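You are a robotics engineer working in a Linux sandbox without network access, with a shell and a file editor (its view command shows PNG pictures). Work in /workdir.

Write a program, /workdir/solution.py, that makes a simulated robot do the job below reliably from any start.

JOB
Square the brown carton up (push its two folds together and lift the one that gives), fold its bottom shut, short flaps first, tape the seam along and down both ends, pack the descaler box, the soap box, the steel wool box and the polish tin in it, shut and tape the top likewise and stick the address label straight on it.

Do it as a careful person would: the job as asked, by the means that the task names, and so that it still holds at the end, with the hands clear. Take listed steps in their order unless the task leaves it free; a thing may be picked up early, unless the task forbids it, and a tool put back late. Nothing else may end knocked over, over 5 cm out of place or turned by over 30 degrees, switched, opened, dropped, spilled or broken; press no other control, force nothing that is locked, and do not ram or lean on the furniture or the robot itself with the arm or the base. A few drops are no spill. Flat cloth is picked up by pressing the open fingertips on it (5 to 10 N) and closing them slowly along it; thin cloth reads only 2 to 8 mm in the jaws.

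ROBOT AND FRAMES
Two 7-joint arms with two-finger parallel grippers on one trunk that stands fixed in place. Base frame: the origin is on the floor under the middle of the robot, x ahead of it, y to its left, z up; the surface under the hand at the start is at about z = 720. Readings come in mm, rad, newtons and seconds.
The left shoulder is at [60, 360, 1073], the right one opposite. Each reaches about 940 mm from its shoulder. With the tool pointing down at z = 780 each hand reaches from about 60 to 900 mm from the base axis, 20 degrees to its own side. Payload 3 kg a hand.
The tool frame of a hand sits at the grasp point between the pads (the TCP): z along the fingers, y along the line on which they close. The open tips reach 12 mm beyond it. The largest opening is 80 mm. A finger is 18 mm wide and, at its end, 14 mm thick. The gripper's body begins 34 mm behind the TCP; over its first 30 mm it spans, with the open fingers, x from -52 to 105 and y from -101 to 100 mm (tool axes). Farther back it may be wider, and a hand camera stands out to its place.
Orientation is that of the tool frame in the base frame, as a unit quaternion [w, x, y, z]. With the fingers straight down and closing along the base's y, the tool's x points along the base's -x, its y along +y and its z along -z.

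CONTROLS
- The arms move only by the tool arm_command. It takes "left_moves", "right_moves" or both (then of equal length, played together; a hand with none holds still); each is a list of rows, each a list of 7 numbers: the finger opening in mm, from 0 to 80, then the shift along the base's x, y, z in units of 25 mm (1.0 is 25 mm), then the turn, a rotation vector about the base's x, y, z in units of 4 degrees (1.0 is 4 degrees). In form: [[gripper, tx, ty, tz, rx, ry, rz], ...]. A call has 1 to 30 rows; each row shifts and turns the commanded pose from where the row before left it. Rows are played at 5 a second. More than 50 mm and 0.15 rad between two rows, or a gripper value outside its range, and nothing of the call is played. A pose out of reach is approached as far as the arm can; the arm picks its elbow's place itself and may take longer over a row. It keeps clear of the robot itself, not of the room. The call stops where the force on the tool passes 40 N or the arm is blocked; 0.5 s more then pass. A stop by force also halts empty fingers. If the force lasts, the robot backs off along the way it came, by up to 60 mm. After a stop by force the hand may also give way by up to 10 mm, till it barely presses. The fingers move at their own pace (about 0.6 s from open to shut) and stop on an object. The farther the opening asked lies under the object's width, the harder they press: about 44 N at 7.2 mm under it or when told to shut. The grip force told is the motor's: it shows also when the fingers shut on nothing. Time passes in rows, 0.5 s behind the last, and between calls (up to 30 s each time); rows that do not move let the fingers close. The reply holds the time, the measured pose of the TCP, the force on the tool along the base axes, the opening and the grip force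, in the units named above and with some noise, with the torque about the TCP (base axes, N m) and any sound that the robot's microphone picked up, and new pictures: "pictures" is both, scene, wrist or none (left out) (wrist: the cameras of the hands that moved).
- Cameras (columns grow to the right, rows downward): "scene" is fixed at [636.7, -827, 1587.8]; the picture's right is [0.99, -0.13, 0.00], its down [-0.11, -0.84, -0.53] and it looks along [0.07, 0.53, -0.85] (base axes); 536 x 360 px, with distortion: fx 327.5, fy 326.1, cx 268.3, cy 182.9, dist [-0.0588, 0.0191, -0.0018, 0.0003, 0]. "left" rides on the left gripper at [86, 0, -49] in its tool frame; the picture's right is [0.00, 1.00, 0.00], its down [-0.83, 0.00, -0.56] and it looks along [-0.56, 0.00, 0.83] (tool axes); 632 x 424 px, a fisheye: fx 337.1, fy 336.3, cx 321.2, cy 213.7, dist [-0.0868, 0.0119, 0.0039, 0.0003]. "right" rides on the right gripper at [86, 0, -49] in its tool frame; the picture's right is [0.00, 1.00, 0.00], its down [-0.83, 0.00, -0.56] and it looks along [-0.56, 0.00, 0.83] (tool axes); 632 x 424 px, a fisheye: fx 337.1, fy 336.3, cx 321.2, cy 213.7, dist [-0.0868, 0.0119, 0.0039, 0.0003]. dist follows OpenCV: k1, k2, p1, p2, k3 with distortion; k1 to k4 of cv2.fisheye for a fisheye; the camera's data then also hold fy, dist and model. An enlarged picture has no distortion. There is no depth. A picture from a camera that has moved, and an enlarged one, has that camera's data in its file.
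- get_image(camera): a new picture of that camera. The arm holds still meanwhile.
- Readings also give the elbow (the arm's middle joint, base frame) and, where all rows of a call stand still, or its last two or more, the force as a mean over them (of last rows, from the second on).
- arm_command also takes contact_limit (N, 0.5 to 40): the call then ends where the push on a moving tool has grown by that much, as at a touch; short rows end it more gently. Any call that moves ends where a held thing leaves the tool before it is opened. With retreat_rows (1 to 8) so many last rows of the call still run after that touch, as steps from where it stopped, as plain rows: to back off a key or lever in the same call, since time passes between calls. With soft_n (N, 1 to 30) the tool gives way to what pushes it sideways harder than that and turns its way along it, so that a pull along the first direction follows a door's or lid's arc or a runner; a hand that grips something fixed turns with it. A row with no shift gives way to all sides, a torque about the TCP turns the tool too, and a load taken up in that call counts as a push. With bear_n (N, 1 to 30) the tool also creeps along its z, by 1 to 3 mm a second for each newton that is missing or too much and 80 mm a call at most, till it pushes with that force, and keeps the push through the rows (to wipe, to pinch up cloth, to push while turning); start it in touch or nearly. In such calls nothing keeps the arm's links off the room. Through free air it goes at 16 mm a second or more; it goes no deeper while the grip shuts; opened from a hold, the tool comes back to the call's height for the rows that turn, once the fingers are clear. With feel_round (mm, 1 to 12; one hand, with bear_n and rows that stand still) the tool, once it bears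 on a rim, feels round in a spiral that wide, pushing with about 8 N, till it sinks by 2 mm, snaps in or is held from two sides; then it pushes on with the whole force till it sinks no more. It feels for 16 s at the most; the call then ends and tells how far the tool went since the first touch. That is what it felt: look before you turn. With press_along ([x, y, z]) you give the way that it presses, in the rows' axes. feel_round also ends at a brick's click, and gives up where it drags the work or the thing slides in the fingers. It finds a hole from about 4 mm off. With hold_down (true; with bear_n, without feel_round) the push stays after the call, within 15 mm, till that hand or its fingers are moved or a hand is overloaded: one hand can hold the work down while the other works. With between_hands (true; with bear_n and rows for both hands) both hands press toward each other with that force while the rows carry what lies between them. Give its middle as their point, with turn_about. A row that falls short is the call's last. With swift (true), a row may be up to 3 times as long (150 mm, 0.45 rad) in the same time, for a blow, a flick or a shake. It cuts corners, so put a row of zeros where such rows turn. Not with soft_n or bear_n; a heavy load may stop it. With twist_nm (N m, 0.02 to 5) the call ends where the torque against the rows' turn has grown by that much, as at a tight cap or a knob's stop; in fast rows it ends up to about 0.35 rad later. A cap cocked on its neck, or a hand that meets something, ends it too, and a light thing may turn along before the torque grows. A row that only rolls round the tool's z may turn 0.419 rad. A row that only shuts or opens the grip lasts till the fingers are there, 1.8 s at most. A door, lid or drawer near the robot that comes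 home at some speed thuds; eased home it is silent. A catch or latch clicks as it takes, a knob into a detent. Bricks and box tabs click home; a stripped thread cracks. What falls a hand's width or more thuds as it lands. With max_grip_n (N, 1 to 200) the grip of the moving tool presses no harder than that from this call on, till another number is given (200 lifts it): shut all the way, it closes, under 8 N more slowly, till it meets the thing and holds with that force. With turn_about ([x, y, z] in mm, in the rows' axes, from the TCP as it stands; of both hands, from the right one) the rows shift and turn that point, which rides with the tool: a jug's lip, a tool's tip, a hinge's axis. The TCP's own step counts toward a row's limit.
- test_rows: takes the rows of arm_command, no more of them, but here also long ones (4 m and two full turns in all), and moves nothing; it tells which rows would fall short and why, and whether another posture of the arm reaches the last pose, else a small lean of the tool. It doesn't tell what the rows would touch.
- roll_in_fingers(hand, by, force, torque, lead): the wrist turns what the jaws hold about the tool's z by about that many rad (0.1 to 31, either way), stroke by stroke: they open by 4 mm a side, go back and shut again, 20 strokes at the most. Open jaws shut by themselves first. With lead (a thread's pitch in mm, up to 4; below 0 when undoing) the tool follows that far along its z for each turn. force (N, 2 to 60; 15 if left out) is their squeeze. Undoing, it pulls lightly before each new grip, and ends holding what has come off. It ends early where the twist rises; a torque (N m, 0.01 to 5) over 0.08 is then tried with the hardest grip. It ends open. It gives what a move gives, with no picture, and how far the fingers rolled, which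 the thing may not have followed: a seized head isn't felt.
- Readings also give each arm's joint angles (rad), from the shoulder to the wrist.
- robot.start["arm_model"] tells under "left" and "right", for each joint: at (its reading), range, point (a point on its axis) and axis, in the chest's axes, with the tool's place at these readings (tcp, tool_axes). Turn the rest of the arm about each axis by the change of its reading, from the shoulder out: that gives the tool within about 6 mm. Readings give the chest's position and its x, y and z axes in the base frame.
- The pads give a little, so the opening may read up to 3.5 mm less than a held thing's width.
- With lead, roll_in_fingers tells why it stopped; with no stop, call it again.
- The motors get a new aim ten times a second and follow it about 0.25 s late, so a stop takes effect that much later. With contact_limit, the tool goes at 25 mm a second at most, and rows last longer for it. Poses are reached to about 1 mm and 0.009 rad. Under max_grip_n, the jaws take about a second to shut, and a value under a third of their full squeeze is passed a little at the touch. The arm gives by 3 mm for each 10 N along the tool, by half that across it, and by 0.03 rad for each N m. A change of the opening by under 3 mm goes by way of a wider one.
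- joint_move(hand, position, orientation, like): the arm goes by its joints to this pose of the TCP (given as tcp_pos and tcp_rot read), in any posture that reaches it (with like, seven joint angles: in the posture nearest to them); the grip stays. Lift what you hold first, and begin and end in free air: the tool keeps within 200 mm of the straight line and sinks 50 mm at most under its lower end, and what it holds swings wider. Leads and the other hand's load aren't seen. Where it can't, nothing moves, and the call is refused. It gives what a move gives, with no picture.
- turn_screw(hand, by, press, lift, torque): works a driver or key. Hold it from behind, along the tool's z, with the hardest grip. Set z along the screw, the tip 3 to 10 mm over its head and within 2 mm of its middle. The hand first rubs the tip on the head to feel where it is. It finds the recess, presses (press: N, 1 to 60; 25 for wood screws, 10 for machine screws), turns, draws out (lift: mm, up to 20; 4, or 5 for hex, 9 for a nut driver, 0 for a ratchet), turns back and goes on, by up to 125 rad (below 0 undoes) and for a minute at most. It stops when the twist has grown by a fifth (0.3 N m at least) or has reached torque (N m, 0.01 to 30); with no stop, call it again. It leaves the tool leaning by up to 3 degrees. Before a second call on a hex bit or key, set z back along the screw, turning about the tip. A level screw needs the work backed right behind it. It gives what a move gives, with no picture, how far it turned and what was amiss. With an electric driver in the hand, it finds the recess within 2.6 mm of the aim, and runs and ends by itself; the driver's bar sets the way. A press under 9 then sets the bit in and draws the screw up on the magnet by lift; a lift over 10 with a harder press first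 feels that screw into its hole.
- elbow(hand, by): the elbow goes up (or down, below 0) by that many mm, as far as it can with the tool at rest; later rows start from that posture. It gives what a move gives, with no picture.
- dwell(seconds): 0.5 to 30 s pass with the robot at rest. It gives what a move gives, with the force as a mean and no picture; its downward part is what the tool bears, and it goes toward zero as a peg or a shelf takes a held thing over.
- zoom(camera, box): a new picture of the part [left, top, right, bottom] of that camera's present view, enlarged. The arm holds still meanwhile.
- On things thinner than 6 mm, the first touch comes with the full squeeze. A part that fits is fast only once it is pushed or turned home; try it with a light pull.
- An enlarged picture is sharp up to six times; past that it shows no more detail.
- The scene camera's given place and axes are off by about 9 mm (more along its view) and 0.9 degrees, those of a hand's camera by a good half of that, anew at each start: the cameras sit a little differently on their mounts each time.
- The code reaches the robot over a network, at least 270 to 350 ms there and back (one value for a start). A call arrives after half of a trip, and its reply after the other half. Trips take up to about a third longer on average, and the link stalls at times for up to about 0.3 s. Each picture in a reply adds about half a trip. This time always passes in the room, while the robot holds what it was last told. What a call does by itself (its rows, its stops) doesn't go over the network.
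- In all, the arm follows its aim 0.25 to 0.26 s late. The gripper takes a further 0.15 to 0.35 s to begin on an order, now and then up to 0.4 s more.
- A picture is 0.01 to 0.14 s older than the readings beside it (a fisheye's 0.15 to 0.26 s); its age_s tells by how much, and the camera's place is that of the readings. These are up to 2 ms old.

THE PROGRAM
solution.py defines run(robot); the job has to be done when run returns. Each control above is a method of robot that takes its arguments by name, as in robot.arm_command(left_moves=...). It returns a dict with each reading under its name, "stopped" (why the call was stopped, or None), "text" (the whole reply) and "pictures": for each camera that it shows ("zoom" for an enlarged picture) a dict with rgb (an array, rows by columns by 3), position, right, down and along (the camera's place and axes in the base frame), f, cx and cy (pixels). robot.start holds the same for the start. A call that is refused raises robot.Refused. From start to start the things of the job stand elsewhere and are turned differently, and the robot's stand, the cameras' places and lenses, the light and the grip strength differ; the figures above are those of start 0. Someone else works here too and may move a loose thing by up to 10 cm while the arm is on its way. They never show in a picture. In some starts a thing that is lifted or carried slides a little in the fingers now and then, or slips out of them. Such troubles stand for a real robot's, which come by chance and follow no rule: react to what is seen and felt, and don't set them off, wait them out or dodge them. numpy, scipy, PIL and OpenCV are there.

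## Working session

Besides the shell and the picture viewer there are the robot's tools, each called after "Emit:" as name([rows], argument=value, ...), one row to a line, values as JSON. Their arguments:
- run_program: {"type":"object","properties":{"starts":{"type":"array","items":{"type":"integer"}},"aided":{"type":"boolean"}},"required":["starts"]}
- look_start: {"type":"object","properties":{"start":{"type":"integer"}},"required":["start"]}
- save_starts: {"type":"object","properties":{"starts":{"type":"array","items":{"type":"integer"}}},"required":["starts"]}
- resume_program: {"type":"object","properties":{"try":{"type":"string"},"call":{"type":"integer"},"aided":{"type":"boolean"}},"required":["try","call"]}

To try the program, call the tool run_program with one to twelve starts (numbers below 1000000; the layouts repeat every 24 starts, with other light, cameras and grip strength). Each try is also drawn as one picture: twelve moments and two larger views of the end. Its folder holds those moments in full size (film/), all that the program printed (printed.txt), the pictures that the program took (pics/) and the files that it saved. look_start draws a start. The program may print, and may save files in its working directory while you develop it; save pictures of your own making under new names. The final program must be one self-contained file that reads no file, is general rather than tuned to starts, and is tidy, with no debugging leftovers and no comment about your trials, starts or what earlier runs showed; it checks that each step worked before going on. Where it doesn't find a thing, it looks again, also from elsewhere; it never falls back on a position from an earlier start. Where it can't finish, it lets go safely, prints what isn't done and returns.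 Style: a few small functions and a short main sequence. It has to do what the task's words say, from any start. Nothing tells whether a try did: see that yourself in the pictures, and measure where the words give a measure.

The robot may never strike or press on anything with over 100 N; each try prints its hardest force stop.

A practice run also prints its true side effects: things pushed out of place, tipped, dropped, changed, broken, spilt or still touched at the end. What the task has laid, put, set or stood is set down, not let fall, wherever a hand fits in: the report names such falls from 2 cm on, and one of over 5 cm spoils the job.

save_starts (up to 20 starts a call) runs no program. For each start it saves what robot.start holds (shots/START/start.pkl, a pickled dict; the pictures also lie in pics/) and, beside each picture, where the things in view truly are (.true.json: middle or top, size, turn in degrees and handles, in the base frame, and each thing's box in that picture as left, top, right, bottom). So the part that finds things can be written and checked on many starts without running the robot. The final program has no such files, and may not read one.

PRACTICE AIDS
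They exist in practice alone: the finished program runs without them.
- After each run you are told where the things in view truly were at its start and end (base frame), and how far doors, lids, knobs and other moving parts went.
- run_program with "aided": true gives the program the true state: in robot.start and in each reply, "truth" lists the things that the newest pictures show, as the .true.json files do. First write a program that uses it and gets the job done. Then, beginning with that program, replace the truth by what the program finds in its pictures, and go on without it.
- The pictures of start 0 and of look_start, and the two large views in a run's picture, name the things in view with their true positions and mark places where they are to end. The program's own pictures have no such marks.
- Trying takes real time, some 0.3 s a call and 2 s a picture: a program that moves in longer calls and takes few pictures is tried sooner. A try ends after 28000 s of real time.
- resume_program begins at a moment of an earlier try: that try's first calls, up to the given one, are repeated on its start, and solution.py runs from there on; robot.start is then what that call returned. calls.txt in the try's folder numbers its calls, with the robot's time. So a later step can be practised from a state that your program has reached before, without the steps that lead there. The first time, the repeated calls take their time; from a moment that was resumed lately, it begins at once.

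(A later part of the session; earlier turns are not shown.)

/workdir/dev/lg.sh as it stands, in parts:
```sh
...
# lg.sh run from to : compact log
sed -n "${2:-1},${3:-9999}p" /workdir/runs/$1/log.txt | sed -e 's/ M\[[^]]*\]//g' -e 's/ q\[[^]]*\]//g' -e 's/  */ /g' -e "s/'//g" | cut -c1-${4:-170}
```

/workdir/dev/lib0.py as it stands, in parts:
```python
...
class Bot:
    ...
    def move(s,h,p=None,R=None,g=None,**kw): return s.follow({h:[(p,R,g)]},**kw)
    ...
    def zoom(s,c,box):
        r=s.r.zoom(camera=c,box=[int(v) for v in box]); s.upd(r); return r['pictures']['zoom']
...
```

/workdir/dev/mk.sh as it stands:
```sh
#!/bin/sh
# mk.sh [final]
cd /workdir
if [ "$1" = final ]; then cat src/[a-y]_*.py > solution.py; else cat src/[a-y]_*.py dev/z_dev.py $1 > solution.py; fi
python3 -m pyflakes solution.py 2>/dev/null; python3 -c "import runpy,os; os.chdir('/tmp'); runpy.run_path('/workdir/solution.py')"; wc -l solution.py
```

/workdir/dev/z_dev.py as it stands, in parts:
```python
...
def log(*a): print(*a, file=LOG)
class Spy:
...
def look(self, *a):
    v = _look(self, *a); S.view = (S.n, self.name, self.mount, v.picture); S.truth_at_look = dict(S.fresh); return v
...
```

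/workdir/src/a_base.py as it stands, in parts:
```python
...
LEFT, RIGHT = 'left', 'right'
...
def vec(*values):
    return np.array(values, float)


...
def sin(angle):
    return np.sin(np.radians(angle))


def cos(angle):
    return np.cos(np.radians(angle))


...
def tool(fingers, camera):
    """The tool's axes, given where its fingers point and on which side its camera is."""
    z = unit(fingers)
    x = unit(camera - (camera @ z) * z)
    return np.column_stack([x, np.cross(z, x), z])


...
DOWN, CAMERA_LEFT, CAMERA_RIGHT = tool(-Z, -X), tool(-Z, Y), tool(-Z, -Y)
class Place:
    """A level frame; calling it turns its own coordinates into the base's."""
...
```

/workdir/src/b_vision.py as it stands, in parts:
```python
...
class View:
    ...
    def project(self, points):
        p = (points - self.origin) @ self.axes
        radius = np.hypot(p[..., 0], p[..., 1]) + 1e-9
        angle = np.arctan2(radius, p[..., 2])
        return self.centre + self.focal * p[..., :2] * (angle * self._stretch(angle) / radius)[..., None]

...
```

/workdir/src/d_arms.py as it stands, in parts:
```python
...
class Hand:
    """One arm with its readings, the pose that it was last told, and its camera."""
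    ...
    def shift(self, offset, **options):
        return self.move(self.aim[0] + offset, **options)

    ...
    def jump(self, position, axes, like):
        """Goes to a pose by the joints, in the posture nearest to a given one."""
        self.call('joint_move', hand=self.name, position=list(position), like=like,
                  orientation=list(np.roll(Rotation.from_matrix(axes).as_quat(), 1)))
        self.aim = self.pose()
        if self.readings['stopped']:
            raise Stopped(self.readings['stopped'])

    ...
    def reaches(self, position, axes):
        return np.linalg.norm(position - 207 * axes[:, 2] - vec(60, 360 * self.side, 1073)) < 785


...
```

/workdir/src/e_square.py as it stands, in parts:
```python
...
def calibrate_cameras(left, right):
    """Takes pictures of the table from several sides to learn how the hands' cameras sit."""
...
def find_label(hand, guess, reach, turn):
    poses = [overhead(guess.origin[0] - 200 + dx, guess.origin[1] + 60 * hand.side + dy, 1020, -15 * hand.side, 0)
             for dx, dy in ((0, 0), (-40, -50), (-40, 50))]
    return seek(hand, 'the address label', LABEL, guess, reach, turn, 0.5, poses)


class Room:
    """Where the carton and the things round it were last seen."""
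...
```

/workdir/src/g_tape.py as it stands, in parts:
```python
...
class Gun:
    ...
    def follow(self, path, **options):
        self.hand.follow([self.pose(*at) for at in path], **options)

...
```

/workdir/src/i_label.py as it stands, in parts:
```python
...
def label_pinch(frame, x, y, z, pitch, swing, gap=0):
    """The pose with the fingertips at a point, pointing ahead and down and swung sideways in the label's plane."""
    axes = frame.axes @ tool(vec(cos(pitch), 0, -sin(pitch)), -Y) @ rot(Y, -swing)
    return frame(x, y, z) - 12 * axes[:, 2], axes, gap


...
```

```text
truly, at the start (base frame, mm): brown carton middle [755.0, -222.0, 722.0], turned -84.0 degrees; descaler box middle [737.0, 139.0, 751.0], turned -5.0 degrees; brown carton inside top [710.0, -227.0, 808.0], turned -84.0 degrees; soap box middle [627.0, 148.0, 742.0], turned -5.0 degrees; steel wool box middle [729.0, 48.0, 747.0], turned -5.0 degrees; polish tin middle [620.0, 56.0, 741.0], turned -95.0 degrees; address label middle [857.0, 102.0, 795.0], turned -89.0 degrees; orange t-shirt middle [678.0, 365.0, 751.0]; brown carton left bottom flap middle [661.0, -197.0, 729.0], turned to 0.0 degrees (shut 90.0, open 0.0); brown carton front bottom flap middle [661.0, -232.0, 722.0], turned to 0.0 degrees (shut 90.0, open 0.0); brown carton back bottom flap middle [680.0, -401.0, 732.0], turned to 0.0 degrees (shut 90.0, open 0.0); grey board middle [678.0, 99.0, 723.0], turned -95.0 degrees; brown carton left wall middle [751.0, -187.0, 729.0], turned to 2.0 degrees (shut 90.0, open 0.0); brown carton right bottom flap middle [687.0, -435.0, 725.0], turned to -0.0 degrees (shut 90.0, open 0.0); brown carton back wall middle [773.0, -391.0, 732.0], turned to 178.0 degrees (shut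 90.0, open 0.0); wash basket middle [800.0, 355.0, 762.0], turned -90.0 degrees
truly, at the end (base frame, mm): brown carton middle [629.0, -230.0, 772.0], turned -2.0 degrees; descaler box middle [631.0, -288.0, 780.0], turned 88.0 degrees; address label middle [578.0, -560.0, 1027.0], turned 95.0 degrees; brown carton back top flap middle [631.0, -360.0, 823.0], turned to 90.0 degrees (shut 90.0, open 0.0); blue tape gun middle [722.0, -589.0, 749.0], turned 13.0 degrees; brown carton back wall middle [629.0, -403.0, 772.0], turned to 92.1 degrees (shut 90.0, open 0.0); brown carton left top flap middle [550.0, -313.0, 817.0], turned to 92.6 degrees (shut 90.0, open 0.0); brown carton right top flap middle [708.0, -320.0, 819.0], turned to 89.9 degrees (shut 90.0, open 0.0); brown carton front top flap middle [627.0, -273.0, 823.0], turned to 90.2 degrees (shut 90.0, open 0.0); brown carton left wall middle [507.0, -313.0, 772.0], turned to 87.9 degrees (shut 90.0, open 0.0); orange t-shirt middle [678.0, 365.0, 751.0]; brown carton right wall middle [751.0, -320.0, 772.0], turned to 87.9 degrees (shut 90.0, open 0.0)
truly, parts that move: brown carton left bottom flap turns from 90 (shut) to 0 (open) degrees: 0 at the start, 0 to 157.2 on the way, 89.7 at the end; brown carton front bottom flap turns from 90 (shut) to 0 (open) degrees: 0 at the start, 0 to 90.4 on the way, 90 at the end; brown carton back bottom flap turns from 90 (shut) to 0 (open) degrees: 0 at the start, -3.1 to 90.3 on the way, 90 at the end; brown carton left wall turns from 90 (shut) to 0 (open) degrees: 2 at the start, 2 to 132.8 on the way, 87.9 at the end; brown carton right bottom flap turns from 90 (shut) to 0 (open) degrees: -0 at the start, -0.5 to 154.7 on the way, 89.8 at the end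; brown carton back wall turns from 90 (shut) to 0 (open) degrees: 178 at the start, 47.2 to 178 on the way, 92.1 at the end; brown carton back top flap turns from 90 (shut) to 0 (open) degrees: 0 at the start, -5.1 to 90.3 on the way, 90 at the end; brown carton right top flap turns from 90 (shut) to 0 (open) degrees: -0 at the start, -1.5 to 107.8 on the way, 89.9 at the end
Stopped: the label on the carton was not found. Not done: stick the label on

start 154: the program ran to its end; ended at 1069 s after 472 calls; force stops 0; side effects: none; picture: runs/082_start154/film.png
truly, at the start (base frame, mm): brown carton middle [761.0, -216.0, 722.0], turned -95.0 degrees; descaler box middle [753.0, 75.0, 751.0], turned 0.0 degrees; brown carton inside top [717.0, -213.0, 808.0], turned -95.0 degrees; soap box middle [643.0, 76.0, 742.0], turned 0.0 degrees; steel wool box middle [753.0, -17.0, 747.0], turned 0.0 degrees; polish tin middle [643.0, -16.0, 741.0], turned -90.0 degrees; address label middle [873.0, 31.0, 795.0], turned -83.0 degrees; brown carton back bottom flap middle [653.0, -378.0, 732.0], turned to 0.0 degrees (shut 90.0, open 0.0); brown carton front bottom flap middle [668.0, -209.0, 722.0], turned to 0.0 degrees (shut 90.0, open 0.0); grey board middle [698.0, 30.0, 723.0], turned -90.0 degrees; brown carton right bottom flap middle [654.0, -413.0, 725.0], turned to -0.0 degrees (shut 90.0, open 0.0); brown carton left bottom flap middle [675.0, -174.0, 729.0], turned to 0.0 degrees (shut 90.0, open 0.0); orange t-shirt middle [678.0, 315.0, 751.0]; label feeder middle [899.0, 34.0, 757.0], turned -83.0 degrees; wash basket middle [800.0, 305.0, 762.0], turned -90.0 degrees; brown carton back wall middle [747.0, -386.0, 732.0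], turned to 178.0 degrees (shut 90.0, open 0.0)
truly, at the end (base frame, mm): brown carton middle [636.0, -233.0, 772.0], turned -1.0 degrees; descaler box middle [642.0, -291.0, 780.0], turned 89.0 degrees; address label middle [626.0, -275.0, 825.0], turned -91.0 degrees; brown carton back top flap middle [640.0, -363.0, 823.0], turned to 89.8 degrees (shut 90.0, open 0.0); brown carton back wall middle [639.0, -406.0, 772.0], turned to 92.1 degrees (shut 90.0, open 0.0); blue tape gun middle [718.0, -702.0, 749.0], turned 21.0 degrees; brown carton left top flap middle [559.0, -317.0, 817.0], turned to 93.4 degrees (shut 90.0, open 0.0); orange t-shirt middle [678.0, 315.0, 751.0]; brown carton right top flap middle [716.0, -322.0, 819.0], turned to 89.7 degrees (shut 90.0, open 0.0); brown carton front top flap middle [635.0, -276.0, 823.0], turned to 89.9 degrees (shut 90.0, open 0.0); brown carton left wall middle [516.0, -317.0, 772.0], turned to 87.9 degrees (shut 90.0, open 0.0); brown carton right wall middle [759.0, -322.0, 772.0], turned to 87.9 degrees (shut 90.0, open 0.0)
truly, parts that move: brown carton back bottom flap turns from 90 (shut) to 0 (open) degrees: 0 at the start, -3.1 to 90.1 on the way, 90 at the end; brown carton front bottom flap turns from 90 (shut) to 0 (open) degrees: 0 at the start, 0 to 90.4 on the way, 90 at the end; brown carton right bottom flap turns from 90 (shut) to 0 (open) degrees: -0 at the start, -0 to 155.2 on the way, 89.8 at the end; brown carton left bottom flap turns from 90 (shut) to 0 (open) degrees: 0 at the start, 0 to 155 on the way, 89.7 at the end; brown carton back wall turns from 90 (shut) to 0 (open) degrees: 178 at the start, 47.3 to 178 on the way, 92.1 at the end; brown carton back top flap turns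 from 90 (shut) to 0 (open) degrees: 0 at the start, -6.6 to 90.3 on the way, 89.8 at the end; brown carton left wall turns from 90 (shut) to 0 (open) degrees: 2 at the start, 2 to 132.7 on the way, 87.9 at the end; brown carton front top flap turns from 90 (shut) to 0 (open) degrees: 0 at the start, -1.4 to 90.4 on the way, 89.9 at the end

start 157: the program ran to its end; ended at 1070 s after 471 calls; force stops 0; side effects: none; picture: runs/082_start157/film.png
truly, at the start (base frame, mm): brown carton middle [701.0, -289.0, 722.0], turned -76.0 degrees; descaler box middle [739.0, 72.0, 751.0], turned -2.0 degrees; brown carton inside top [658.0, -300.0, 808.0], turned -76.0 degrees; soap box middle [629.0, 75.0, 742.0], turned -2.0 degrees; steel wool box middle [736.0, -20.0, 747.0], turned -2.0 degrees; polish tin middle [626.0, -17.0, 741.0], turned -92.0 degrees; address label middle [882.0, 62.0, 795.0], turned -100.0 degrees; orange t-shirt middle [678.0, 315.0, 751.0]; grey board middle [682.0, 29.0, 723.0], turned -92.0 degrees; wash basket middle [800.0, 305.0, 762.0], turned -90.0 degrees; brown carton left bottom flap middle [606.0, -277.0, 729.0], turned to 0.0 degrees (shut 90.0, open 0.0); brown carton front bottom flap middle [610.0, -312.0, 722.0], turned to 0.0 degrees (shut 90.0, open 0.0); brown carton left wall middle [693.0, -255.0, 729.0], turned to 2.0 degrees (shut 90.0, open 0.0); brown carton back bottom flap middle [652.0, -476.0, 732.0], turned to 0.0 degrees (shut 90.0, open 0.0); label feeder middle [908.0, 57.0, 757.0], turned -100.0 degrees; brown carton right bottom flap middle [664.0, -510.0, 725.0], turned to -0.0 degrees (shut 90.0, open 0.0)
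truly, at the end (base frame, mm): brown carton middle [626.0, -233.0, 772.0], turned -1.0 degrees; descaler box middle [633.0, -290.0, 780.0], turned 88.0 degrees; soap box middle [632.0, -284.0, 739.0], turned 89.0 degrees; steel wool box middle [718.0, -289.0, 748.0], turned 90.0 degrees; polish tin middle [626.0, -365.0, 739.0], turned 178.0 degrees; address label middle [623.0, -278.0, 825.0], turned -90.0 degrees; brown carton back top flap middle [631.0, -364.0, 823.0], turned to 90.0 degrees (shut 90.0, open 0.0); brown carton back wall middle [631.0, -407.0, 772.0], turned to 92.1 degrees (shut 90.0, open 0.0); blue tape gun middle [703.0, -693.0, 749.0], turned 16.0 degrees; brown carton left top flap middle [550.0, -318.0, 818.0], turned to 92.0 degrees (shut 90.0, open 0.0); orange t-shirt middle [678.0, 315.0, 751.0]; brown carton right top flap middle [707.0, -322.0, 819.0], turned to 89.9 degrees (shut 90.0, open 0.0); brown carton front top flap middle [626.0, -276.0, 823.0], turned to 90.2 degrees (shut 90.0, open 0.0); brown carton left wall middle [507.0, -319.0, 772.0], turned to 87.9 degrees (shut 90.0, open 0.0); brown carton back bottom flap middle [631.0, -364.0, 722.0], turned to 90.0 degrees (shut 90.0, open 0.0); brown carton right wall middle [750.0, -321.0, 772.0], turned to 87.9 degrees (shut 90.0, open 0.0)
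truly, parts that move: brown carton left bottom flap turns from 90 (shut) to 0 (open) degrees: 0 at the start, 0 to 157.6 on the way, 89.7 at the end; brown carton front bottom flap turns from 90 (shut) to 0 (open) degrees: 0 at the start, 0 to 90.4 on the way, 90 at the end; brown carton left wall turns from 90 (shut) to 0 (open) degrees: 2 at the start, 2 to 132.9 on the way, 87.9 at the end; brown carton back bottom flap turns from 90 (shut) to 0 (open) degrees: 0 at the start, -3 to 90.2 on the way, 90 at the end; brown carton right bottom flap turns from 90 (shut) to 0 (open) degrees: -0 at the start, -0 to 156.6 on the way, 89.8 at the end; brown carton back wall turns from 90 (shut) to 0 (open) degrees: 178 at the start, 47.1 to 178 on the way, 92.1 at the end; brown carton left top flap turns from 90 (shut) to 0 (open) degrees: 0 at the start, 0 to 154.7 on the way, 92 at the end; brown carton front top flap turns from 90 (shut) to 0 (open) degrees: 0 at the start, -2 to 90.3 on the way, 90.2 at the end

start 158: the program ran to its end; ended at 1006 s after 448 calls; force stops 0; side effects: none; picture: runs/082_start158/film.png
truly, at the start (base frame, mm): brown carton middle [657.0, -255.0, 722.0], turned -89.0 degrees; descaler box middle [663.0, -60.0, 751.0], turned -166.0 degrees; brown carton inside top [612.0, -256.0, 808.0], turned -89.0 degrees; soap box middle [770.0, -34.0, 742.0], turned -166.0 degrees; steel wool box middle [641.0, 29.0, 747.0], turned -166.0 degrees; polish tin middle [748.0, 55.0, 741.0], turned 104.0 degrees; address label middle [892.0, 43.0, 795.0], turned -87.0 degrees; brown carton back bottom flap middle [565.0, -426.0, 732.0], turned to 0.0 degrees (shut 90.0, open 0.0); brown carton front bottom flap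 middle [563.0, -257.0, 722.0], turned to 0.0 degrees (shut 90.0, open 0.0); brown carton left bottom flap middle [567.0, -221.0, 729.0], turned to 0.0 degrees (shut 90.0, open 0.0); orange t-shirt middle [678.0, 315.0, 751.0]; brown carton back wall middle [659.0, -425.0, 732.0], turned to 178.0 degrees (shut 90.0, open 0.0); grey board middle [705.0, -3.0, 723.0], turned 104.0 degrees; brown carton left wall middle [657.0, -220.0, 729.0], turned to 2.0 degrees (shut 90.0, open 0.0); wash basket middle [800.0, 305.0, 762.0], turned -90.0 degrees; brown carton back top flap middle [753.0, -424.0, 732.0], turned to 0.0 degrees (shut 90.0, open 0.0)
truly, at the end (base frame, mm): brown carton middle [638.0, -230.0, 772.0], turned -4.0 degrees; descaler box middle [640.0, -287.0, 780.0], turned -94.0 degrees; soap box middle [637.0, -283.0, 739.0], turned -95.0 degrees; steel wool box middle [726.0, -292.0, 748.0], turned -95.0 degrees; polish tin middle [631.0, -363.0, 739.0], turned 10.0 degrees; address label middle [630.0, -273.0, 825.0], turned -94.0 degrees; brown carton back top flap middle [635.0, -361.0, 823.0], turned to 89.9 degrees (shut 90.0, open 0.0); brown carton back wall middle [631.0, -404.0, 772.0], turned to 92.2 degrees (shut 90.0, open 0.0); blue tape gun middle [725.0, -648.0, 749.0], turned -10.0 degrees; orange t-shirt middle [678.0, 315.0, 751.0]; brown carton left top flap middle [556.0, -310.0, 817.0], turned to 93.4 degrees (shut 90.0, open 0.0); brown carton right top flap middle [713.0, -324.0, 819.0], turned to 89.7 degrees (shut 90.0, open 0.0); brown carton front top flap middle [635.0, -273.0, 823.0], turned to 89.9 degrees (shut 90.0, open 0.0); brown carton back bottom flap middle [635.0, -361.0, 722.0], turned to 90.0 degrees (shut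 90.0, open 0.0); brown carton left wall middle [513.0, -308.0, 772.0], turned to 87.8 degrees (shut 90.0, open 0.0); brown carton right wall middle [756.0, -326.0, 772.0], turned to 87.8 degrees (shut 90.0, open 0.0)
truly, parts that move: brown carton back bottom flap turns from 90 (shut) to 0 (open) degrees: 0 at the start, -3.1 to 90.4 on the way, 90 at the end; brown carton front bottom flap turns from 90 (shut) to 0 (open) degrees: 0 at the start, 0 to 90.4 on the way, 90 at the end; brown carton left bottom flap turns from 90 (shut) to 0 (open) degrees: 0 at the start, 0 to 158 on the way, 89.7 at the end; brown carton back wall turns from 90 (shut) to 0 (open) degrees: 178 at the start, 46.9 to 178 on the way, 92.2 at the end; brown carton left wall turns from 90 (shut) to 0 (open) degrees: 2 at the start, 2 to 133.1 on the way, 87.8 at the end; brown carton back top flap turns from 90 (shut) to 0 (open) degrees: 0 at the start, -9.6 to 90.3 on the way, 89.9 at the end; brown carton front top flap turns from 90 (shut) to 0 (open) degrees: 0 at the start, -0.4 to 90.4 on the way, 89.9 at the end; brown carton left top flap turns from 90 (shut) to 0 (open) degrees: 0 at the start, 0 to 156.7 on the way, 93.4 at the end

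start 159: the program ran to its end; ended at 1013 s after 429 calls; force stops 0; side effects: none; picture: runs/082_start159/film.png
truly, at the start (base frame, mm): brown carton middle [713.0, -278.0, 722.0], turned -100.0 degrees; descaler box middle [769.0, 17.0, 751.0], turned 2.0 degrees; brown carton inside top [670.0, -270.0, 808.0], turned -100.0 degrees; soap box middle [659.0, 13.0, 742.0], turned 2.0 degrees; steel wool box middle [772.0, -75.0, 747.0], turned 2.0 degrees; polish tin middle [662.0, -79.0, 741.0], turned -88.0 degrees; address label middle [889.0, 58.0, 795.0], turned -88.0 degrees; brown carton back bottom flap middle [591.0, -428.0, 732.0], turned to 0.0 degrees (shut 90.0, open 0.0); brown carton back wall middle [683.0, -445.0, 732.0], turned to 178.0 degrees (shut 90.0, open 0.0); brown carton front bottom flap middle [621.0, -261.0, 722.0], turned to 0.0 degrees (shut 90.0, open 0.0); brown carton left bottom flap middle [631.0, -227.0, 729.0], turned to 0.0 degrees (shut 90.0, open 0.0); brown carton back top flap middle [776.0, -462.0, 732.0], turned to 0.0 degrees (shut 90.0, open 0.0); orange t-shirt middle [678.0, 315.0, 751.0]; brown carton left wall middle [720.0, -243.0, 729.0], turned to 2.0 degrees (shut 90.0, open 0.0); grey board middle [716.0, -30.0, 723.0], turned -88.0 degrees; blue tape gun middle [712.0, -673.0, 749.0], turned 6.0 degrees
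truly, at the end (base frame, mm): brown carton middle [641.0, -233.0, 772.0], turned -1.0 degrees; descaler box middle [650.0, -290.0, 780.0], turned 89.0 degrees; soap box middle [648.0, -288.0, 739.0], turned 89.0 degrees; steel wool box middle [733.0, -289.0, 748.0], turned 92.0 degrees; polish tin middle [644.0, -365.0, 739.0], turned -179.0 degrees; address label middle [889.0, 58.0, 795.0], turned -88.0 degrees; brown carton back top flap middle [645.0, -363.0, 823.0], turned to 89.9 degrees (shut 90.0, open 0.0); blue tape gun middle [711.0, -668.0, 749.0], turned 6.0 degrees; brown carton back wall middle [645.0, -406.0, 772.0], turned to 92.0 degrees (shut 90.0, open 0.0); brown carton left top flap middle [564.0, -317.0, 817.0], turned to 92.4 degrees (shut 90.0, open 0.0); brown carton right top flap middle [722.0, -322.0, 819.0], turned to 89.7 degrees (shut 90.0, open 0.0); brown carton front top flap middle [641.0, -276.0, 823.0], turned to 89.9 degrees (shut 90.0, open 0.0); brown carton left wall middle [521.0, -318.0, 772.0], turned to 88.0 degrees (shut 90.0, open 0.0); orange t-shirt middle [678.0, 315.0, 751.0]; brown carton back bottom flap middle [645.0, -363.0, 722.0], turned to 90.0 degrees (shut 90.0, open 0.0); brown carton right wall middle [765.0, -321.0, 772.0], turned to 88.0 degrees (shut 90.0, open 0.0)
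truly, parts that move: brown carton back bottom flap turns from 90 (shut) to 0 (open) degrees: 0 at the start, -3.1 to 90 on the way, 90 at the end; brown carton back wall turns from 90 (shut) to 0 (open) degrees: 178 at the start, 47.3 to 178 on the way, 92 at the end; brown carton front bottom flap turns from 90 (shut) to 0 (open) degrees: 0 at the start, 0 to 90.4 on the way, 90 at the end; brown carton left bottom flap turns from 90 (shut) to 0 (open) degrees: 0 at the start, 0 to 157.9 on the way, 89.7 at the end; brown carton back top flap turns from 90 (shut) to 0 (open) degrees: 0 at the start, -5.1 to 90.3 on the way, 89.9 at the end; brown carton left wall turns from 90 (shut) to 0 (open) degrees: 2 at the start, 2 to 132.7 on the way, 88 at the end; brown carton front top flap turns from 90 (shut) to 0 (open) degrees: 0 at the start, -3.1 to 90.4 on the way, 89.9 at the end; brown carton left top flap turns from 90 (shut) to 0 (open) degrees: 0 at the start, 0 to 157 on the way, 92.4 at the end
Stopped: it found no way there; nothing moved. Not done: stick the label on

start 161: the program ran to its end; ended at 1036 s after 450 calls; force stops 0; side effects: parcel label is still touched; picture: runs/082_start161/film.png
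truly, at the start (base frame, mm): brown carton middle [762.0, -387.0, 722.0], turned -116.0 degrees; descaler box middle [772.0, -13.0, 751.0], turned -2.0 degrees; brown carton inside top [722.0, -368.0, 808.0], turned -116.0 degrees; soap box middle [662.0, -8.0, 742.0], turned -2.0 degrees; steel wool box middle [768.0, -105.0, 747.0], turned -2.0 degrees; polish tin middle [659.0, -100.0, 741.0], turned -92.0 degrees; address label middle [902.0, -50.0, 795.0], turned -100.0 degrees; orange t-shirt middle [678.0, 215.0, 751.0]; brown carton back bottom flap middle [603.0, -499.0, 732.0], turned to 0.0 degrees (shut 90.0, open 0.0); brown carton right bottom flap middle [592.0, -532.0, 725.0], turned to -0.0 degrees (shut 90.0, open 0.0); brown carton front bottom flap middle [677.0, -346.0, 722.0], turned to 0.0 degrees (shut 90.0, open 0.0); brown carton left bottom flap middle [696.0, -316.0, 729.0], turned to 0.0 degrees (shut 90.0, open 0.0); grey board middle [715.0, -55.0, 723.0], turned -92.0 degrees; brown carton back wall middle [688.0, -540.0, 732.0], turned to 178.0 degrees (shut 90.0, open 0.0); brown carton right wall middle [673.0, -572.0, 725.0], turned to 2.0 degrees (shut 90.0, open 0.0); wash basket middle [800.0, 205.0, 762.0], turned -90.0 degrees
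truly, at the end (base frame, mm): brown carton middle [639.0, -237.0, 772.0], turned -2.0 degrees; descaler box middle [645.0, -295.0, 780.0], turned 89.0 degrees; soap box middle [641.0, -287.0, 739.0], turned 88.0 degrees; steel wool box middle [727.0, -288.0, 748.0], turned 92.0 degrees; polish tin middle [635.0, -372.0, 739.0], turned 176.0 degrees; address label middle [583.0, -561.0, 1030.0], turned 179.0 degrees; brown carton back top flap middle [642.0, -368.0, 823.0], turned to 90.0 degrees (shut 90.0, open 0.0); brown carton back wall middle [640.0, -411.0, 772.0], turned to 92.2 degrees (shut 90.0, open 0.0); brown carton left top flap middle [561.0, -320.0, 817.0], turned to 92.2 degrees (shut 90.0, open 0.0); brown carton right top flap middle [718.0, -328.0, 819.0], turned to 89.9 degrees (shut 90.0, open 0.0); blue tape gun middle [737.0, -780.0, 749.0], turned 0.0 degrees; brown carton front top flap middle [638.0, -280.0, 823.0], turned to 90.2 degrees (shut 90.0, open 0.0); brown carton left wall middle [518.0, -321.0, 772.0], turned to 87.8 degrees (shut 90.0, open 0.0); orange t-shirt middle [678.0, 215.0, 751.0]; brown carton back bottom flap middle [642.0, -368.0, 722.0], turned to 90.0 degrees (shut 90.0, open 0.0); brown carton right wall middle [762.0, -328.0, 772.0], turned to 87.8 degrees (shut 90.0, open 0.0)
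truly, parts that move: brown carton back bottom flap turns from 90 (shut) to 0 (open) degrees: 0 at the start, -3.1 to 90.3 on the way, 90 at the end; brown carton right bottom flap turns from 90 (shut) to 0 (open) degrees: -0 at the start, -0 to 155.1 on the way, 89.8 at the end; brown carton front bottom flap turns from 90 (shut) to 0 (open) degrees: 0 at the start, 0 to 90.4 on the way, 90 at the end; brown carton left bottom flap turns from 90 (shut) to 0 (open) degrees: 0 at the start, 0 to 157.9 on the way, 89.7 at the end; brown carton back wall turns from 90 (shut) to 0 (open) degrees: 178 at the start, 47.3 to 178 on the way, 92.2 at the end; brown carton right wall turns from 90 (shut) to 0 (open) degrees: 2 at the start, 2 to 132.7 on the way, 87.8 at the end; brown carton left wall turns from 90 (shut) to 0 (open) degrees: 2 at the start, 2 to 132.7 on the way, 87.8 at the end; brown carton right top flap turns from 90 (shut) to 0 (open) degrees: -0 at the start, -1.5 to 102.2 on the way, 89.9 at the end
Stopped: the label on the carton was not found. Not done: stick the label on
```

```bash
cd /workdir; for s in 148 153 161 159 157; do echo "## $s"; awk '/===== 7/,0' runs/082_start$s/log.txt | sed -e 's/ M\[[^]]*\]//g' -e 's/  */ /g' -e "s/'//g" | cut -c1-170 | grep -v "withdraw\|stick_label:" | head -21; done
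```

```text
## 148
===== 7 stick the label on after call 397
399 932s peel_label/find_label:566 r[675,-133,1017] F[0,-1,1] g79.7 
 label (874.0,-74.4/-7.0 s0.86) ([874.0, -74.0, 795.0], -97.0, 0, [794.0, 796.0])
 ERR(0.0,-0.4/-0.0)
 brightness 227.97600169834058
401 934s stick_label/peel_label:1398 r[661,-220,1040] F[0,0,-1] g39.9 
402 937s stick_label/peel_label:1399 J r[700,-201,1000] F[0,0,0] g39.9 q[0.3,0.3,-0.1,2.1,-1.7,0.2,0.3] 
403 939s stick_label/peel_label:1400 r[781,-63,805] F[0,0,0] g39.9 
404 942s stick_label/peel_label:1401 r[830,-69,810] F[-5,0,1] g40.2 
405 945s stick_label/peel_label:1402 r[832,-69,820] F[-2,0,0] g0.2 
406 948s stick_label/peel_label:1403 r[801,-66,874] F[-1,0,0] g0.2 
407 951s stick_label/peel_label:1404 r[757,-61,945] F[-1,0,0] g0.2 
 brightness 90.46689798109838
409 955s stick_label/lay_label:1416 r[622,-272,943] F[0,1,0] g0.2 
410 960s stick_label/lay_label:1417 r[584,-276,861] F[0,2,0] g0.2 
411 962s stick_label/lay_label:1418 r[585,-276,858] F[0,-1,1] g11.8 
412 967s stick_label/lay_label:1419 r[530,-278,893] F[0,0,-1] g11.8 
413 969s stick_label/lay_label:1420 r[563,-278,1033] F[0,0,1] g11.8 
414 971s stick_label/lay_label:1421 J r[634,-316,1058] F[0,0,0] g11.8 q[-0.1,0.1,0.1,2.0,-0.0,1.1,0.1] 
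415 974s find_laid_label/find_shut:794 r[634,-316,1057] F[0,0,0] g79.7 
 shut (634.0,-315.8/2.5 s0.55) ([627.0, -229.0, 772.0], 2.0, 90) {backT: 90, frontT: 90, rightT: 90, leftT: 95, backwall: 92, backB: 90, frontB: 90}
## 153
===== 7 stick the label on after call 446
448 1020s peel_label/find_label:566 r[658,43,1019] F[-1,0,1] g79.8 
 label (856.4,102.4/1.0 s0.86) ([857.0, 102.0, 795.0], -89.0, 0, [794.0, 796.0])
 ERR(-0.6,0.4/0.0)
 brightness 204.6550012651163
450 1024s stick_label/peel_label:1398 r[660,-219,1040] F[0,0,1] g39.7 
451 1028s stick_label/peel_label:1399 J r[700,-199,1000] F[0,0,0] g39.7 q[0.0,0.3,0.2,2.0,-1.9,0.1,0.3] 
452 1031s stick_label/peel_label:1400 r[764,100,809] F[1,-1,0] g39.7 
453 1034s stick_label/peel_label:1401 r[813,102,807] F[0,0,0] g39.7 
454 1038s stick_label/peel_label:1402 r[813,102,818] F[-1,1,0] g1.8 
455 1041s stick_label/peel_label:1403 r[783,101,872] F[-1,0,0] g2.7 
456 1043s stick_label/peel_label:1404 r[739,100,943] F[0,0,0] g9.7 
 brightness 76.18198944042442
458 1048s stick_label/lay_label:1416 r[618,-275,943] F[1,0,0] g9.8 
459 1053s stick_label/lay_label:1417 r[583,-272,860] F[0,0,0] g9.8 
460 1058s stick_label/lay_label:1418 r[583,-272,859] F[0,0,0] g11.9 
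461 1062s stick_label/lay_label:1419 r[530,-271,895] F[0,0,0] g11.9 
462 1064s stick_label/lay_label:1420 r[564,-272,1035] F[1,0,0] g11.9 
463 1066s stick_label/lay_label:1421 J r[629,-316,1058] F[0,0,0] g11.9 q[-0.1,0.1,0.2,2.0,-0.0,1.1,0.1] 
464 1070s find_laid_label/find_shut:794 r[630,-316,1058] F[1,-1,0] g80.1 
 shut (629.0,-315.8/-1.6 s0.52) ([629.0, -230.0, 772.0], -2.0, 90) {backT: 90, frontT: 90, rightT: 90, leftT: 93, backwall: 92}
## 161
===== 7 stick the label on after call 408
410 958s peel_label/find_label:566 r[699,-109,1022] F[1,1,0] g80.2 
 label (898.4,-51.4/-9.4 s0.83) ([902.0, -50.0, 795.0], -100.0, 0, [794.0, 796.0])
 ERR(-3.6,-1.4/0.6)
 brightness 222.6927786866139
412 960s stick_label/peel_label:1398 r[660,-220,1040] F[0,0,0] g39.7 
413 964s stick_label/peel_label:1399 J r[700,-200,1000] F[0,0,0] g39.7 q[0.3,0.3,-0.2,2.1,-1.6,0.2,0.3] 
414 966s stick_label/peel_label:1400 r[808,-36,810] F[0,0,-1] g39.7 
415 969s stick_label/peel_label:1401 r[856,-44,804] F[0,-1,1] g39.7 
416 972s stick_label/peel_label:1402 r[856,-45,819] F[1,-2,-1] g0.2 
417 976s stick_label/peel_label:1403 r[826,-39,872] F[0,0,0] g0.2 
418 978s stick_label/peel_label:1404 r[783,-32,944] F[1,-1,0] g0.2 
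 brightness 85.03401634936493
420 982s stick_label/lay_label:1416 r[627,-279,944] F[0,0,1] g0.2 
421 987s stick_label/lay_label:1417 r[598,-278,859] F[1,1,0] g0.2 
422 989s stick_label/lay_label:1418 r[595,-279,859] F[0,1,0] g11.3 
423 994s stick_label/lay_label:1419 r[540,-278,895] F[0,0,0] g11.3 
424 996s stick_label/lay_label:1420 r[576,-280,1034] F[1,0,-1] g11.3 
425 998s stick_label/lay_label:1421 J r[642,-322,1058] F[0,1,1] g11.3 q[-0.1,0.1,0.2,2.0,-0.0,1.1,0.1] 
426 1002s find_laid_label/find_shut:794 r[642,-323,1058] F[1,0,0] g79.9 
 shut (638.6,-323.2/-1.6 s0.46) ([639.0, -237.0, 772.0], -2.0, 90) {frontT: 90, backT: 90, rightT: 90, leftT: 92, backwall: 92, frontB: 90, backB: 90, leftB: 90}
## 159
===== 7 stick the label on after call 409
411 983s peel_label/find_label:566 r[689,-2,1020] F[0,1,-1] g80.0 
 label (888.6,57.4/1.6 s0.86) ([889.0, 58.0, 795.0], -88.0, 0, [794.0, 796.0])
 ERR(-0.4,-0.6/-0.4)
 brightness 235.16359622616014
413 986s stick_label/peel_label:1398 r[660,-219,1042] F[1,0,0] g40.3 
REFUSED stick_label/peel_label:1399 joint_move it found no way there; nothing moved
420 997s r[659,-220,1085] F[0,-1,0] g52.2 
421 1000s r[427,-316,947] F[0,0,0] g80.1 
423 1003s r[642,-320,1069] F[1,0,0] g80.1 
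425 1006s r[823,-342,927] F[1,-1,0] g80.1 
427 1012s r[597,-599,1080] F[0,0,0] g80.1 
END 427 ([641.0, -233.0, 772.0], -1.0, 90) {rightT: 90, backT: 90, frontT: 90, backwall: 92, backB: 90, leftT: 92, frontB: 90, leftB: 90}
## 157
===== 7 stick the label on after call 420
422 971s peel_label/find_label:566 r[681,3,1020] F[-1,0,0] g79.8 
 label (882.4,60.6/-10.0 s0.86) ([882.0, 62.0, 795.0], -100.0, 0, [794.0, 796.0])
 ERR(0.4,-1.4/-0.0)
 brightness 226.04386234624658
424 973s stick_label/peel_label:1398 r[660,-219,1040] F[0,0,0] g40.2 
425 977s stick_label/peel_label:1399 J r[701,-200,1000] F[-1,-1,1] g40.2 q[0.0,0.3,0.1,2.0,-1.9,0.2,0.5] 
426 980s stick_label/peel_label:1400 r[789,74,808] F[0,-1,0] g40.2 
427 982s stick_label/peel_label:1401 r[841,67,807] F[0,0,0] g40.2 
428 986s stick_label/peel_label:1402 r[840,67,818] F[1,0,0] g0.4 
429 989s stick_label/peel_label:1403 r[810,71,873] F[0,0,0] g0.4 
430 991s stick_label/peel_label:1404 r[767,79,943] F[0,0,0] g0.4 
 brightness 77.0
432 996s stick_label/lay_label:1416 r[616,-280,943] F[0,-1,0] g0.4 
433 1001s stick_label/lay_label:1417 r[583,-280,859] F[1,-1,0] g0.4 
434 1004s stick_label/lay_label:1418 r[582,-279,859] F[0,-1,1] g11.7 
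435 1008s stick_label/lay_label:1419 r[526,-280,894] F[0,0,0] g11.7 
436 1012s stick_label/lay_label:1420 r[562,-278,1035] F[0,-1,0] g11.7 
437 1016s stick_label/lay_label:1421 J r[628,-321,1058] F[0,-1,0] g11.7 q[-0.0,0.1,0.1,2.0,-0.0,1.1,0.1] 
438 1020s find_laid_label/find_shut:794 r[628,-320,1057] F[0,0,0] g79.9 
 shut (627.6,-320.6/-0.6 s0.62) ([626.0, -233.0, 772.0], -1.0, 90) {frontT: 90, backT: 90, rightT: 90, leftT: 92, backwall: 92, frontB: 90, backB: 90, leftB: 90}
```

```bash
cd /workdir && ls dev/*.py | tr '\n' ' '; ls -d runs/07[5-8]* | tr '\n' ' '; cat dev/x_label.py 2>/dev/null; for s in 148 153 161 157; do ls runs/082_start$s/pics/*right.png | tail -12 | xargs -n1 basename | tr '\n' ' '; echo; done; grep -h -A1 "peel_label:140[1-4]" runs/082_start{145,146,147,149,151,154,158}/log.txt runs/079_start{126,128,131,132}/log.txt | grep "1401\|1402\|1404" | awk '{printf "%s %s %s | ", $4,$5,$7; if (NR%3==0) print ""}'
```

```text
dev/cl.py dev/e1.py dev/ed.py dev/flip.py dev/gun1.py dev/gun2.py dev/gun3.py dev/insp.py dev/k1.py dev/k2.py dev/kin.py dev/label.py dev/lay.py dev/lib0.py dev/mock.py dev/mock_more.py dev/mont.py dev/pack1.py dev/pack2.py dev/s12.py dev/s3.py dev/s4.py dev/s5.py dev/stat.py dev/t1.py dev/t_cal.py dev/t_cal2.py dev/t_cal3.py dev/t_cal4.py dev/t_cal5.py dev/t_cal6.py dev/t_cal7.py dev/t_cal8.py dev/t_col.py dev/t_flap.py dev/t_in.py dev/t_in2.py dev/t_in3.py dev/t_load.py dev/t_open.py dev/t_over.py dev/t_plan.py dev/t_trace.py dev/tape_a_full.py dev/tape_b.py dev/tape_top.py dev/tile.py dev/tl.py dev/top.py dev/tp.py dev/tv.py dev/u.py dev/v1.py dev/x_gun.py dev/x_label.py dev/x_pry.py dev/x_room.py dev/x_tape.py dev/z_dev.py runs/075_start115 runs/076_start115 runs/077_start115 runs/078_start115 _fl = find_label
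def find_label(*a):
    p = _fl(*a); q = p(OFF, 0, 0); return Place(q[0], q[1], p.yaw, p.origin[2])
def run(robot):
    left, right, room = resumed(robot, '074_start115', 7)
    try: room.carton = Place(632, -318, -2, UPRIGHT); stick_label(left, right, room)
    except Exception: log(traceback.format_exc())
OFF = 7
428_right.png 433_right.png 435_right.png 439_right.png 447_right.png 456_right.png 459_right.png 461_right.png 463_right.png 473_right.png 475_right.png 477_right.png 
475_right.png 480_right.png 482_right.png 486_right.png 494_right.png 503_right.png 506_right.png 508_right.png 510_right.png 520_right.png 522_right.png 524_right.png 
438_right.png 443_right.png 445_right.png 449_right.png 457_right.png 465_right.png 469_right.png 471_right.png 473_right.png 483_right.png 485_right.png 487_right.png 
450_right.png 455_right.png 457_right.png 461_right.png 469_right.png 478_right.png 481_right.png 497_right.png 500_right.png 504_right.png 506_right.png 508_right.png 
r[816,53,809] F[-3,-2,0] g40.2 | r[816,53,819] F[1,1,0] g0.6 | r[741,38,944] F[0,0,0] g0.6 | 
r[819,9,809] F[0,0,0] g39.9 | r[819,9,817] F[1,3,-2] g0.1 | r[749,-15,942] F[0,0,0] g0.1 | 
r[857,64,807] F[0,0,0] g40.0 | r[858,62,808] F[-1,0,1] g34.7 | r[790,57,944] F[0,0,1] g0.5 | 
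r[827,73,807] F[0,1,0] g40.1 | r[825,76,819] F[-1,-1,0] g0.3 | r[753,75,942] F[-1,1,0] g0.3 | 
r[818,90,807] F[-1,0,1] g39.8 | r[817,90,817] F[-2,-2,0] g0.4 | r[745,86,943] F[-1,0,0] g0.4 | 
r[829,25,806] F[0,0,0] g39.9 | r[830,25,818] F[0,0,0] g0.3 | r[756,17,943] F[0,0,1] g0.3 | 
r[850,41,806] F[-1,1,0] g40.4 | r[849,40,818] F[-1,0,0] g0.6 | r[777,37,943] F[0,-1,0] g0.6 | 
r[811,66,807] F[0,-1,0] g39.8 | r[811,70,818] F[0,0,0] g0.5 | r[736,73,942] F[0,0,0] g0.5 | 
r[819,65,804] F[0,0,0] g40.4 | r[820,65,819] F[0,0,0] g0.7 | r[747,65,943] F[0,0,0] g0.7 | 
r[851,-24,810] F[0,0,-1] g39.8 | r[853,-26,817] F[0,2,0] g0.1 | r[784,4,945] F[1,0,0] g0.1 | 
r[830,79,808] F[1,0,0] g40.0 | r[831,77,818] F[-1,0,0] g0.5 | r[758,101,943] F[0,1,0] g0.5 | 
```

```bash
cd /workdir && cat dev/label.py | head -40; python3 - <<'E'
import cv2,numpy as np
ims=[]
for s,n in ((148,456),(153,503),(161,465),(157,478),(148,459),(153,506),(161,469)):
    im=cv2.imread(f'runs/082_start{s}/pics/{n}_right.png')
    im=im[154:424,140:500] if len(ims)<4 else cv2.resize(im[49:424,66:566],(360,270))
    cv2.putText(im,f'{s}/{n}',(3,14),0,.5,(0,255,255)); ims.append(im)
im=cv2.imread('runs/082_start148/pics/447_right.png'); ims.append(cv2.resize(im[120:270,220:420],(360,270),interpolation=cv2.INTER_CUBIC))
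cv2.imwrite('view/t.png',np.vstack([np.hstack(ims[:4]),np.hstack(ims[4:])]))
E
```

```text
def lab(b,tag,*c):
    t=C(b,*c).get('address label'); b.show(tag,[Rr]); print('     ',t and (b.B.R.T@(A(t['centre'])-b.B.c),t['yaw'],t['tilt'],t['foot_top_z']))
def RL(th): t=np.radians(th); return frame(A(np.cos(t),0,-np.sin(t)),x=-Y)
def run(robot):
    b=Bot(robot); h=Rr; b.grip[L]=0; b.grip[h]=0; d=0
    b.B=B=Box((642,-332.5),-2,825)
    Rg=rot(Z,10); p0=A(737,-662,751)+Rg@GRIP; R0=Rg@DOWN
    b.move(h,p0+A(0,0,30),R0); b.by(h,(0,0,-40),contact_limit=4); b.move(h,g=50,tail=3); b.by(h,(0,0,200))
    b.by(L,(0,0,30)); b.by(L,(0,150,200))
    b.jmove(L,(640,300,1050),DOWN,like=[0.436,0.442,0.07,1.602,-0.033,1.098,0.513])
    R=RL(40); tip=A(841,25,802); p=tip-12*R[:,2]
    b.move(h,(650,-350,1050),DOWN); b.jmove(h,(700,-200,1000),R,like=[0.3,0.88,-0.02,1.4,-1.42,0.36,0.18])
    b.move(h,p+A(-60,0,80),R,40)
    b.move(h,p+A(-40,0,0),R,40)
    b.move(h,p,R,step=10,tail=1)
    b.move(h,g=0,tail=5); lab(b,'pinch',Rr)
    b.by(h,(-10,0,15),step=5); b.by(h,(-20,0,40),step=8); b.by(h,(-40,0,70),step=15); lab(b,'up',Rr)
    T=lambda x,z,th,g=0:(B(x,42,z)-12*(B.R@RL(th))[:,2],B.R@RL(th),g)
    b.move(h,*T(0,150,50)); b.move(h,*T(-5,110,50))
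    p,R=b.look(L,B(0,42,20),A(0,-1,-.35),230,x=Z,go=False); b.jmove(L,p+A(0,60,100),R); b.move(L,p,R); lab(b,'over',L,Rr)
    for x,z,th in ((-5,85,50),(-20,65,52),(-33,45,55),(-40,25,55),(-43,10,55)):
        b.move(h,*T(x,z,th),step=6,tail=1); lab(b,f'z{z}',L)
    b.follow({h:[T(-43+g/2*.82*0,10+g/2*.57,55,g) for g in (4,8,12)]},tail=3); lab(b,'open',L)
    for x in (-53,-63,-80): b.move(h,*T(x,13,55,12),step=3,tail=1); lab(b,f'x{x}',L)
```

View /workdir/view/t.png

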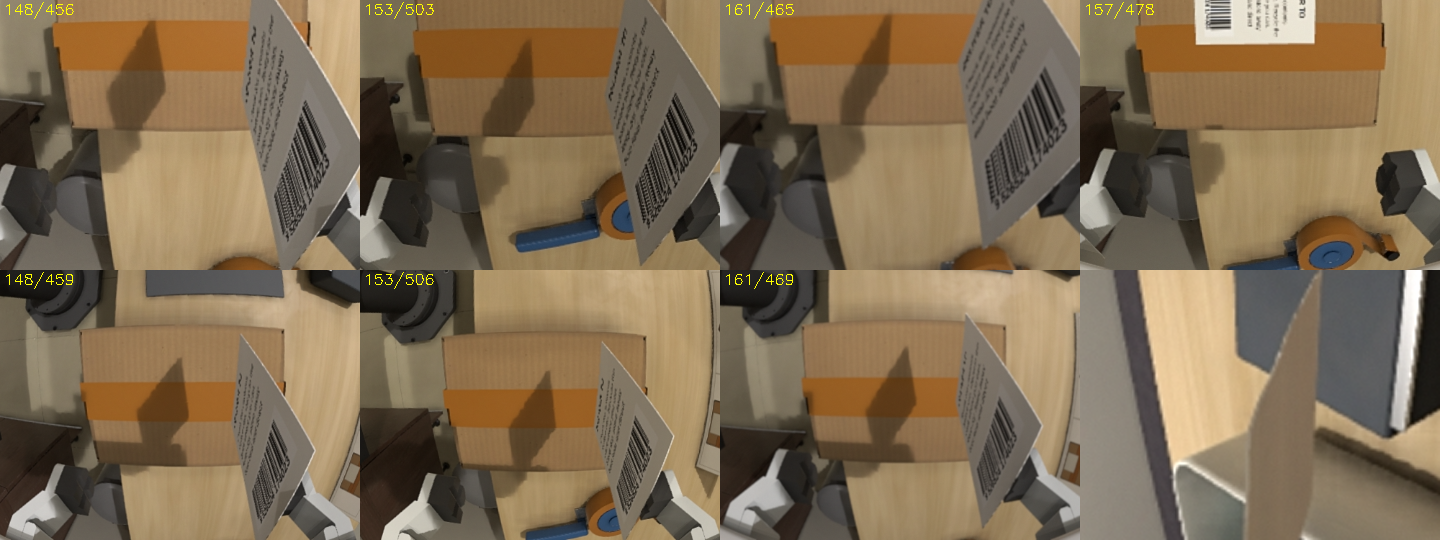

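```bash
cd /workdir && cat > dev/x_label.py <<'E'
def snap(left, name):
    v = left.look(); t = S.fresh.get('address label'); log('   snap', name, t and (t['centre'], t['yaw'], t['tilt'], t['foot_top_z']))
    u, w = v.project(AT).astype(int); r = S.zoom(camera='left', box=[int(u-90), int(w-70), int(u+90), int(w+50)])
    cv2.imwrite(f's_{name}.png', r['pictures']['zoom']['rgb'][:, :, ::-1])
def watch(left, point, dist, up):
    global AT
    AT = point; axes = tool(vec(0, -sin(50), -cos(50)), Y)
    left.jump(point + vec(0, dist, up), axes, [0.48, 0.75, 0.32, 1.46, 1.08, 0.57, -1.4])
def run(robot):
    global S
    S = Spy(robot); left, right = Hand(S, LEFT), Hand(S, RIGHT)
    try:
        calibrate_cameras(left, right); room = Room(left, right)
        room.carton = Place(*room.carton(0, -150, 0)[:2], 0, 727)
        room.label = label = find_label(right, room.label, 15, 8)
        room.swing = next((a for a in (0, 8, 16) if right.reaches(*label_pinch(label, -26, 10, 15, 40, a)[:2])), 24)
        def tip(x, z, gap=0): return label_pinch(label, x, 0, z, 40, room.swing, gap)
        right.move(vec(660, -220, 1040), DOWN, 40)
        watch(left, label(-40, 0, 0), 130, 95)
        right.jump(vec(700, -200, 1000), tip(0, 0)[1], [0.3, 0.88, -0.02, 1.4, -1.42, 0.36, 0.18])
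        right.follow([tip(-103, 90, 40), tip(-83, 6, 40)], tail=2)
        right.move(*tip(-34, 4, 40), step=8, tail=2); snap(left, '0')
        right.follow([tip(-34, 4 + 11.5 * t, 40 - 40 * t) for t in np.arange(1, 9) / 8], tail=5, max_grip_n=200); snap(left, '1')
        right.follow([tip(-44, 30), tip(-64, 70)], step=6, brushing=True)
        right.move(*tip(-108, 140), step=15, tail=1, brushing=True)
        def tip(x, z, pitch, gap=0): return label_pinch(room.carton, x, 42, z + 6.5, pitch, room.swing, gap)
        right.follow([tip(0, 200, 50), tip(-5, 110, 50)], step=25, tail=2, brushing=True)
        left.shift(60*Z); watch(left, room.carton(-10, 42, 20), 170, 140)
        right.follow([tip(-5, 85, 50), tip(-20, 65, 52)], step=6, brushing=True); snap(left, '2')
        right.follow([tip(-33, 45, 55), tip(-40, 25, 55)], step=6, tail=2, brushing=True); snap(left, '3')
        right.follow([tip(-40, 25, 55, gap) for gap in (4, 8, 12)], tail=3, brushing=True); snap(left, '4')
        right.follow([tip(-80, 24, 55, 12), tip(-95, 60, 55, 12)], step=4, brushing=True); snap(left, '5')
    except Exception: log(traceback.format_exc())
E
sh dev/mk.sh dev/x_label.py
```

```text
1632 solution.py
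```

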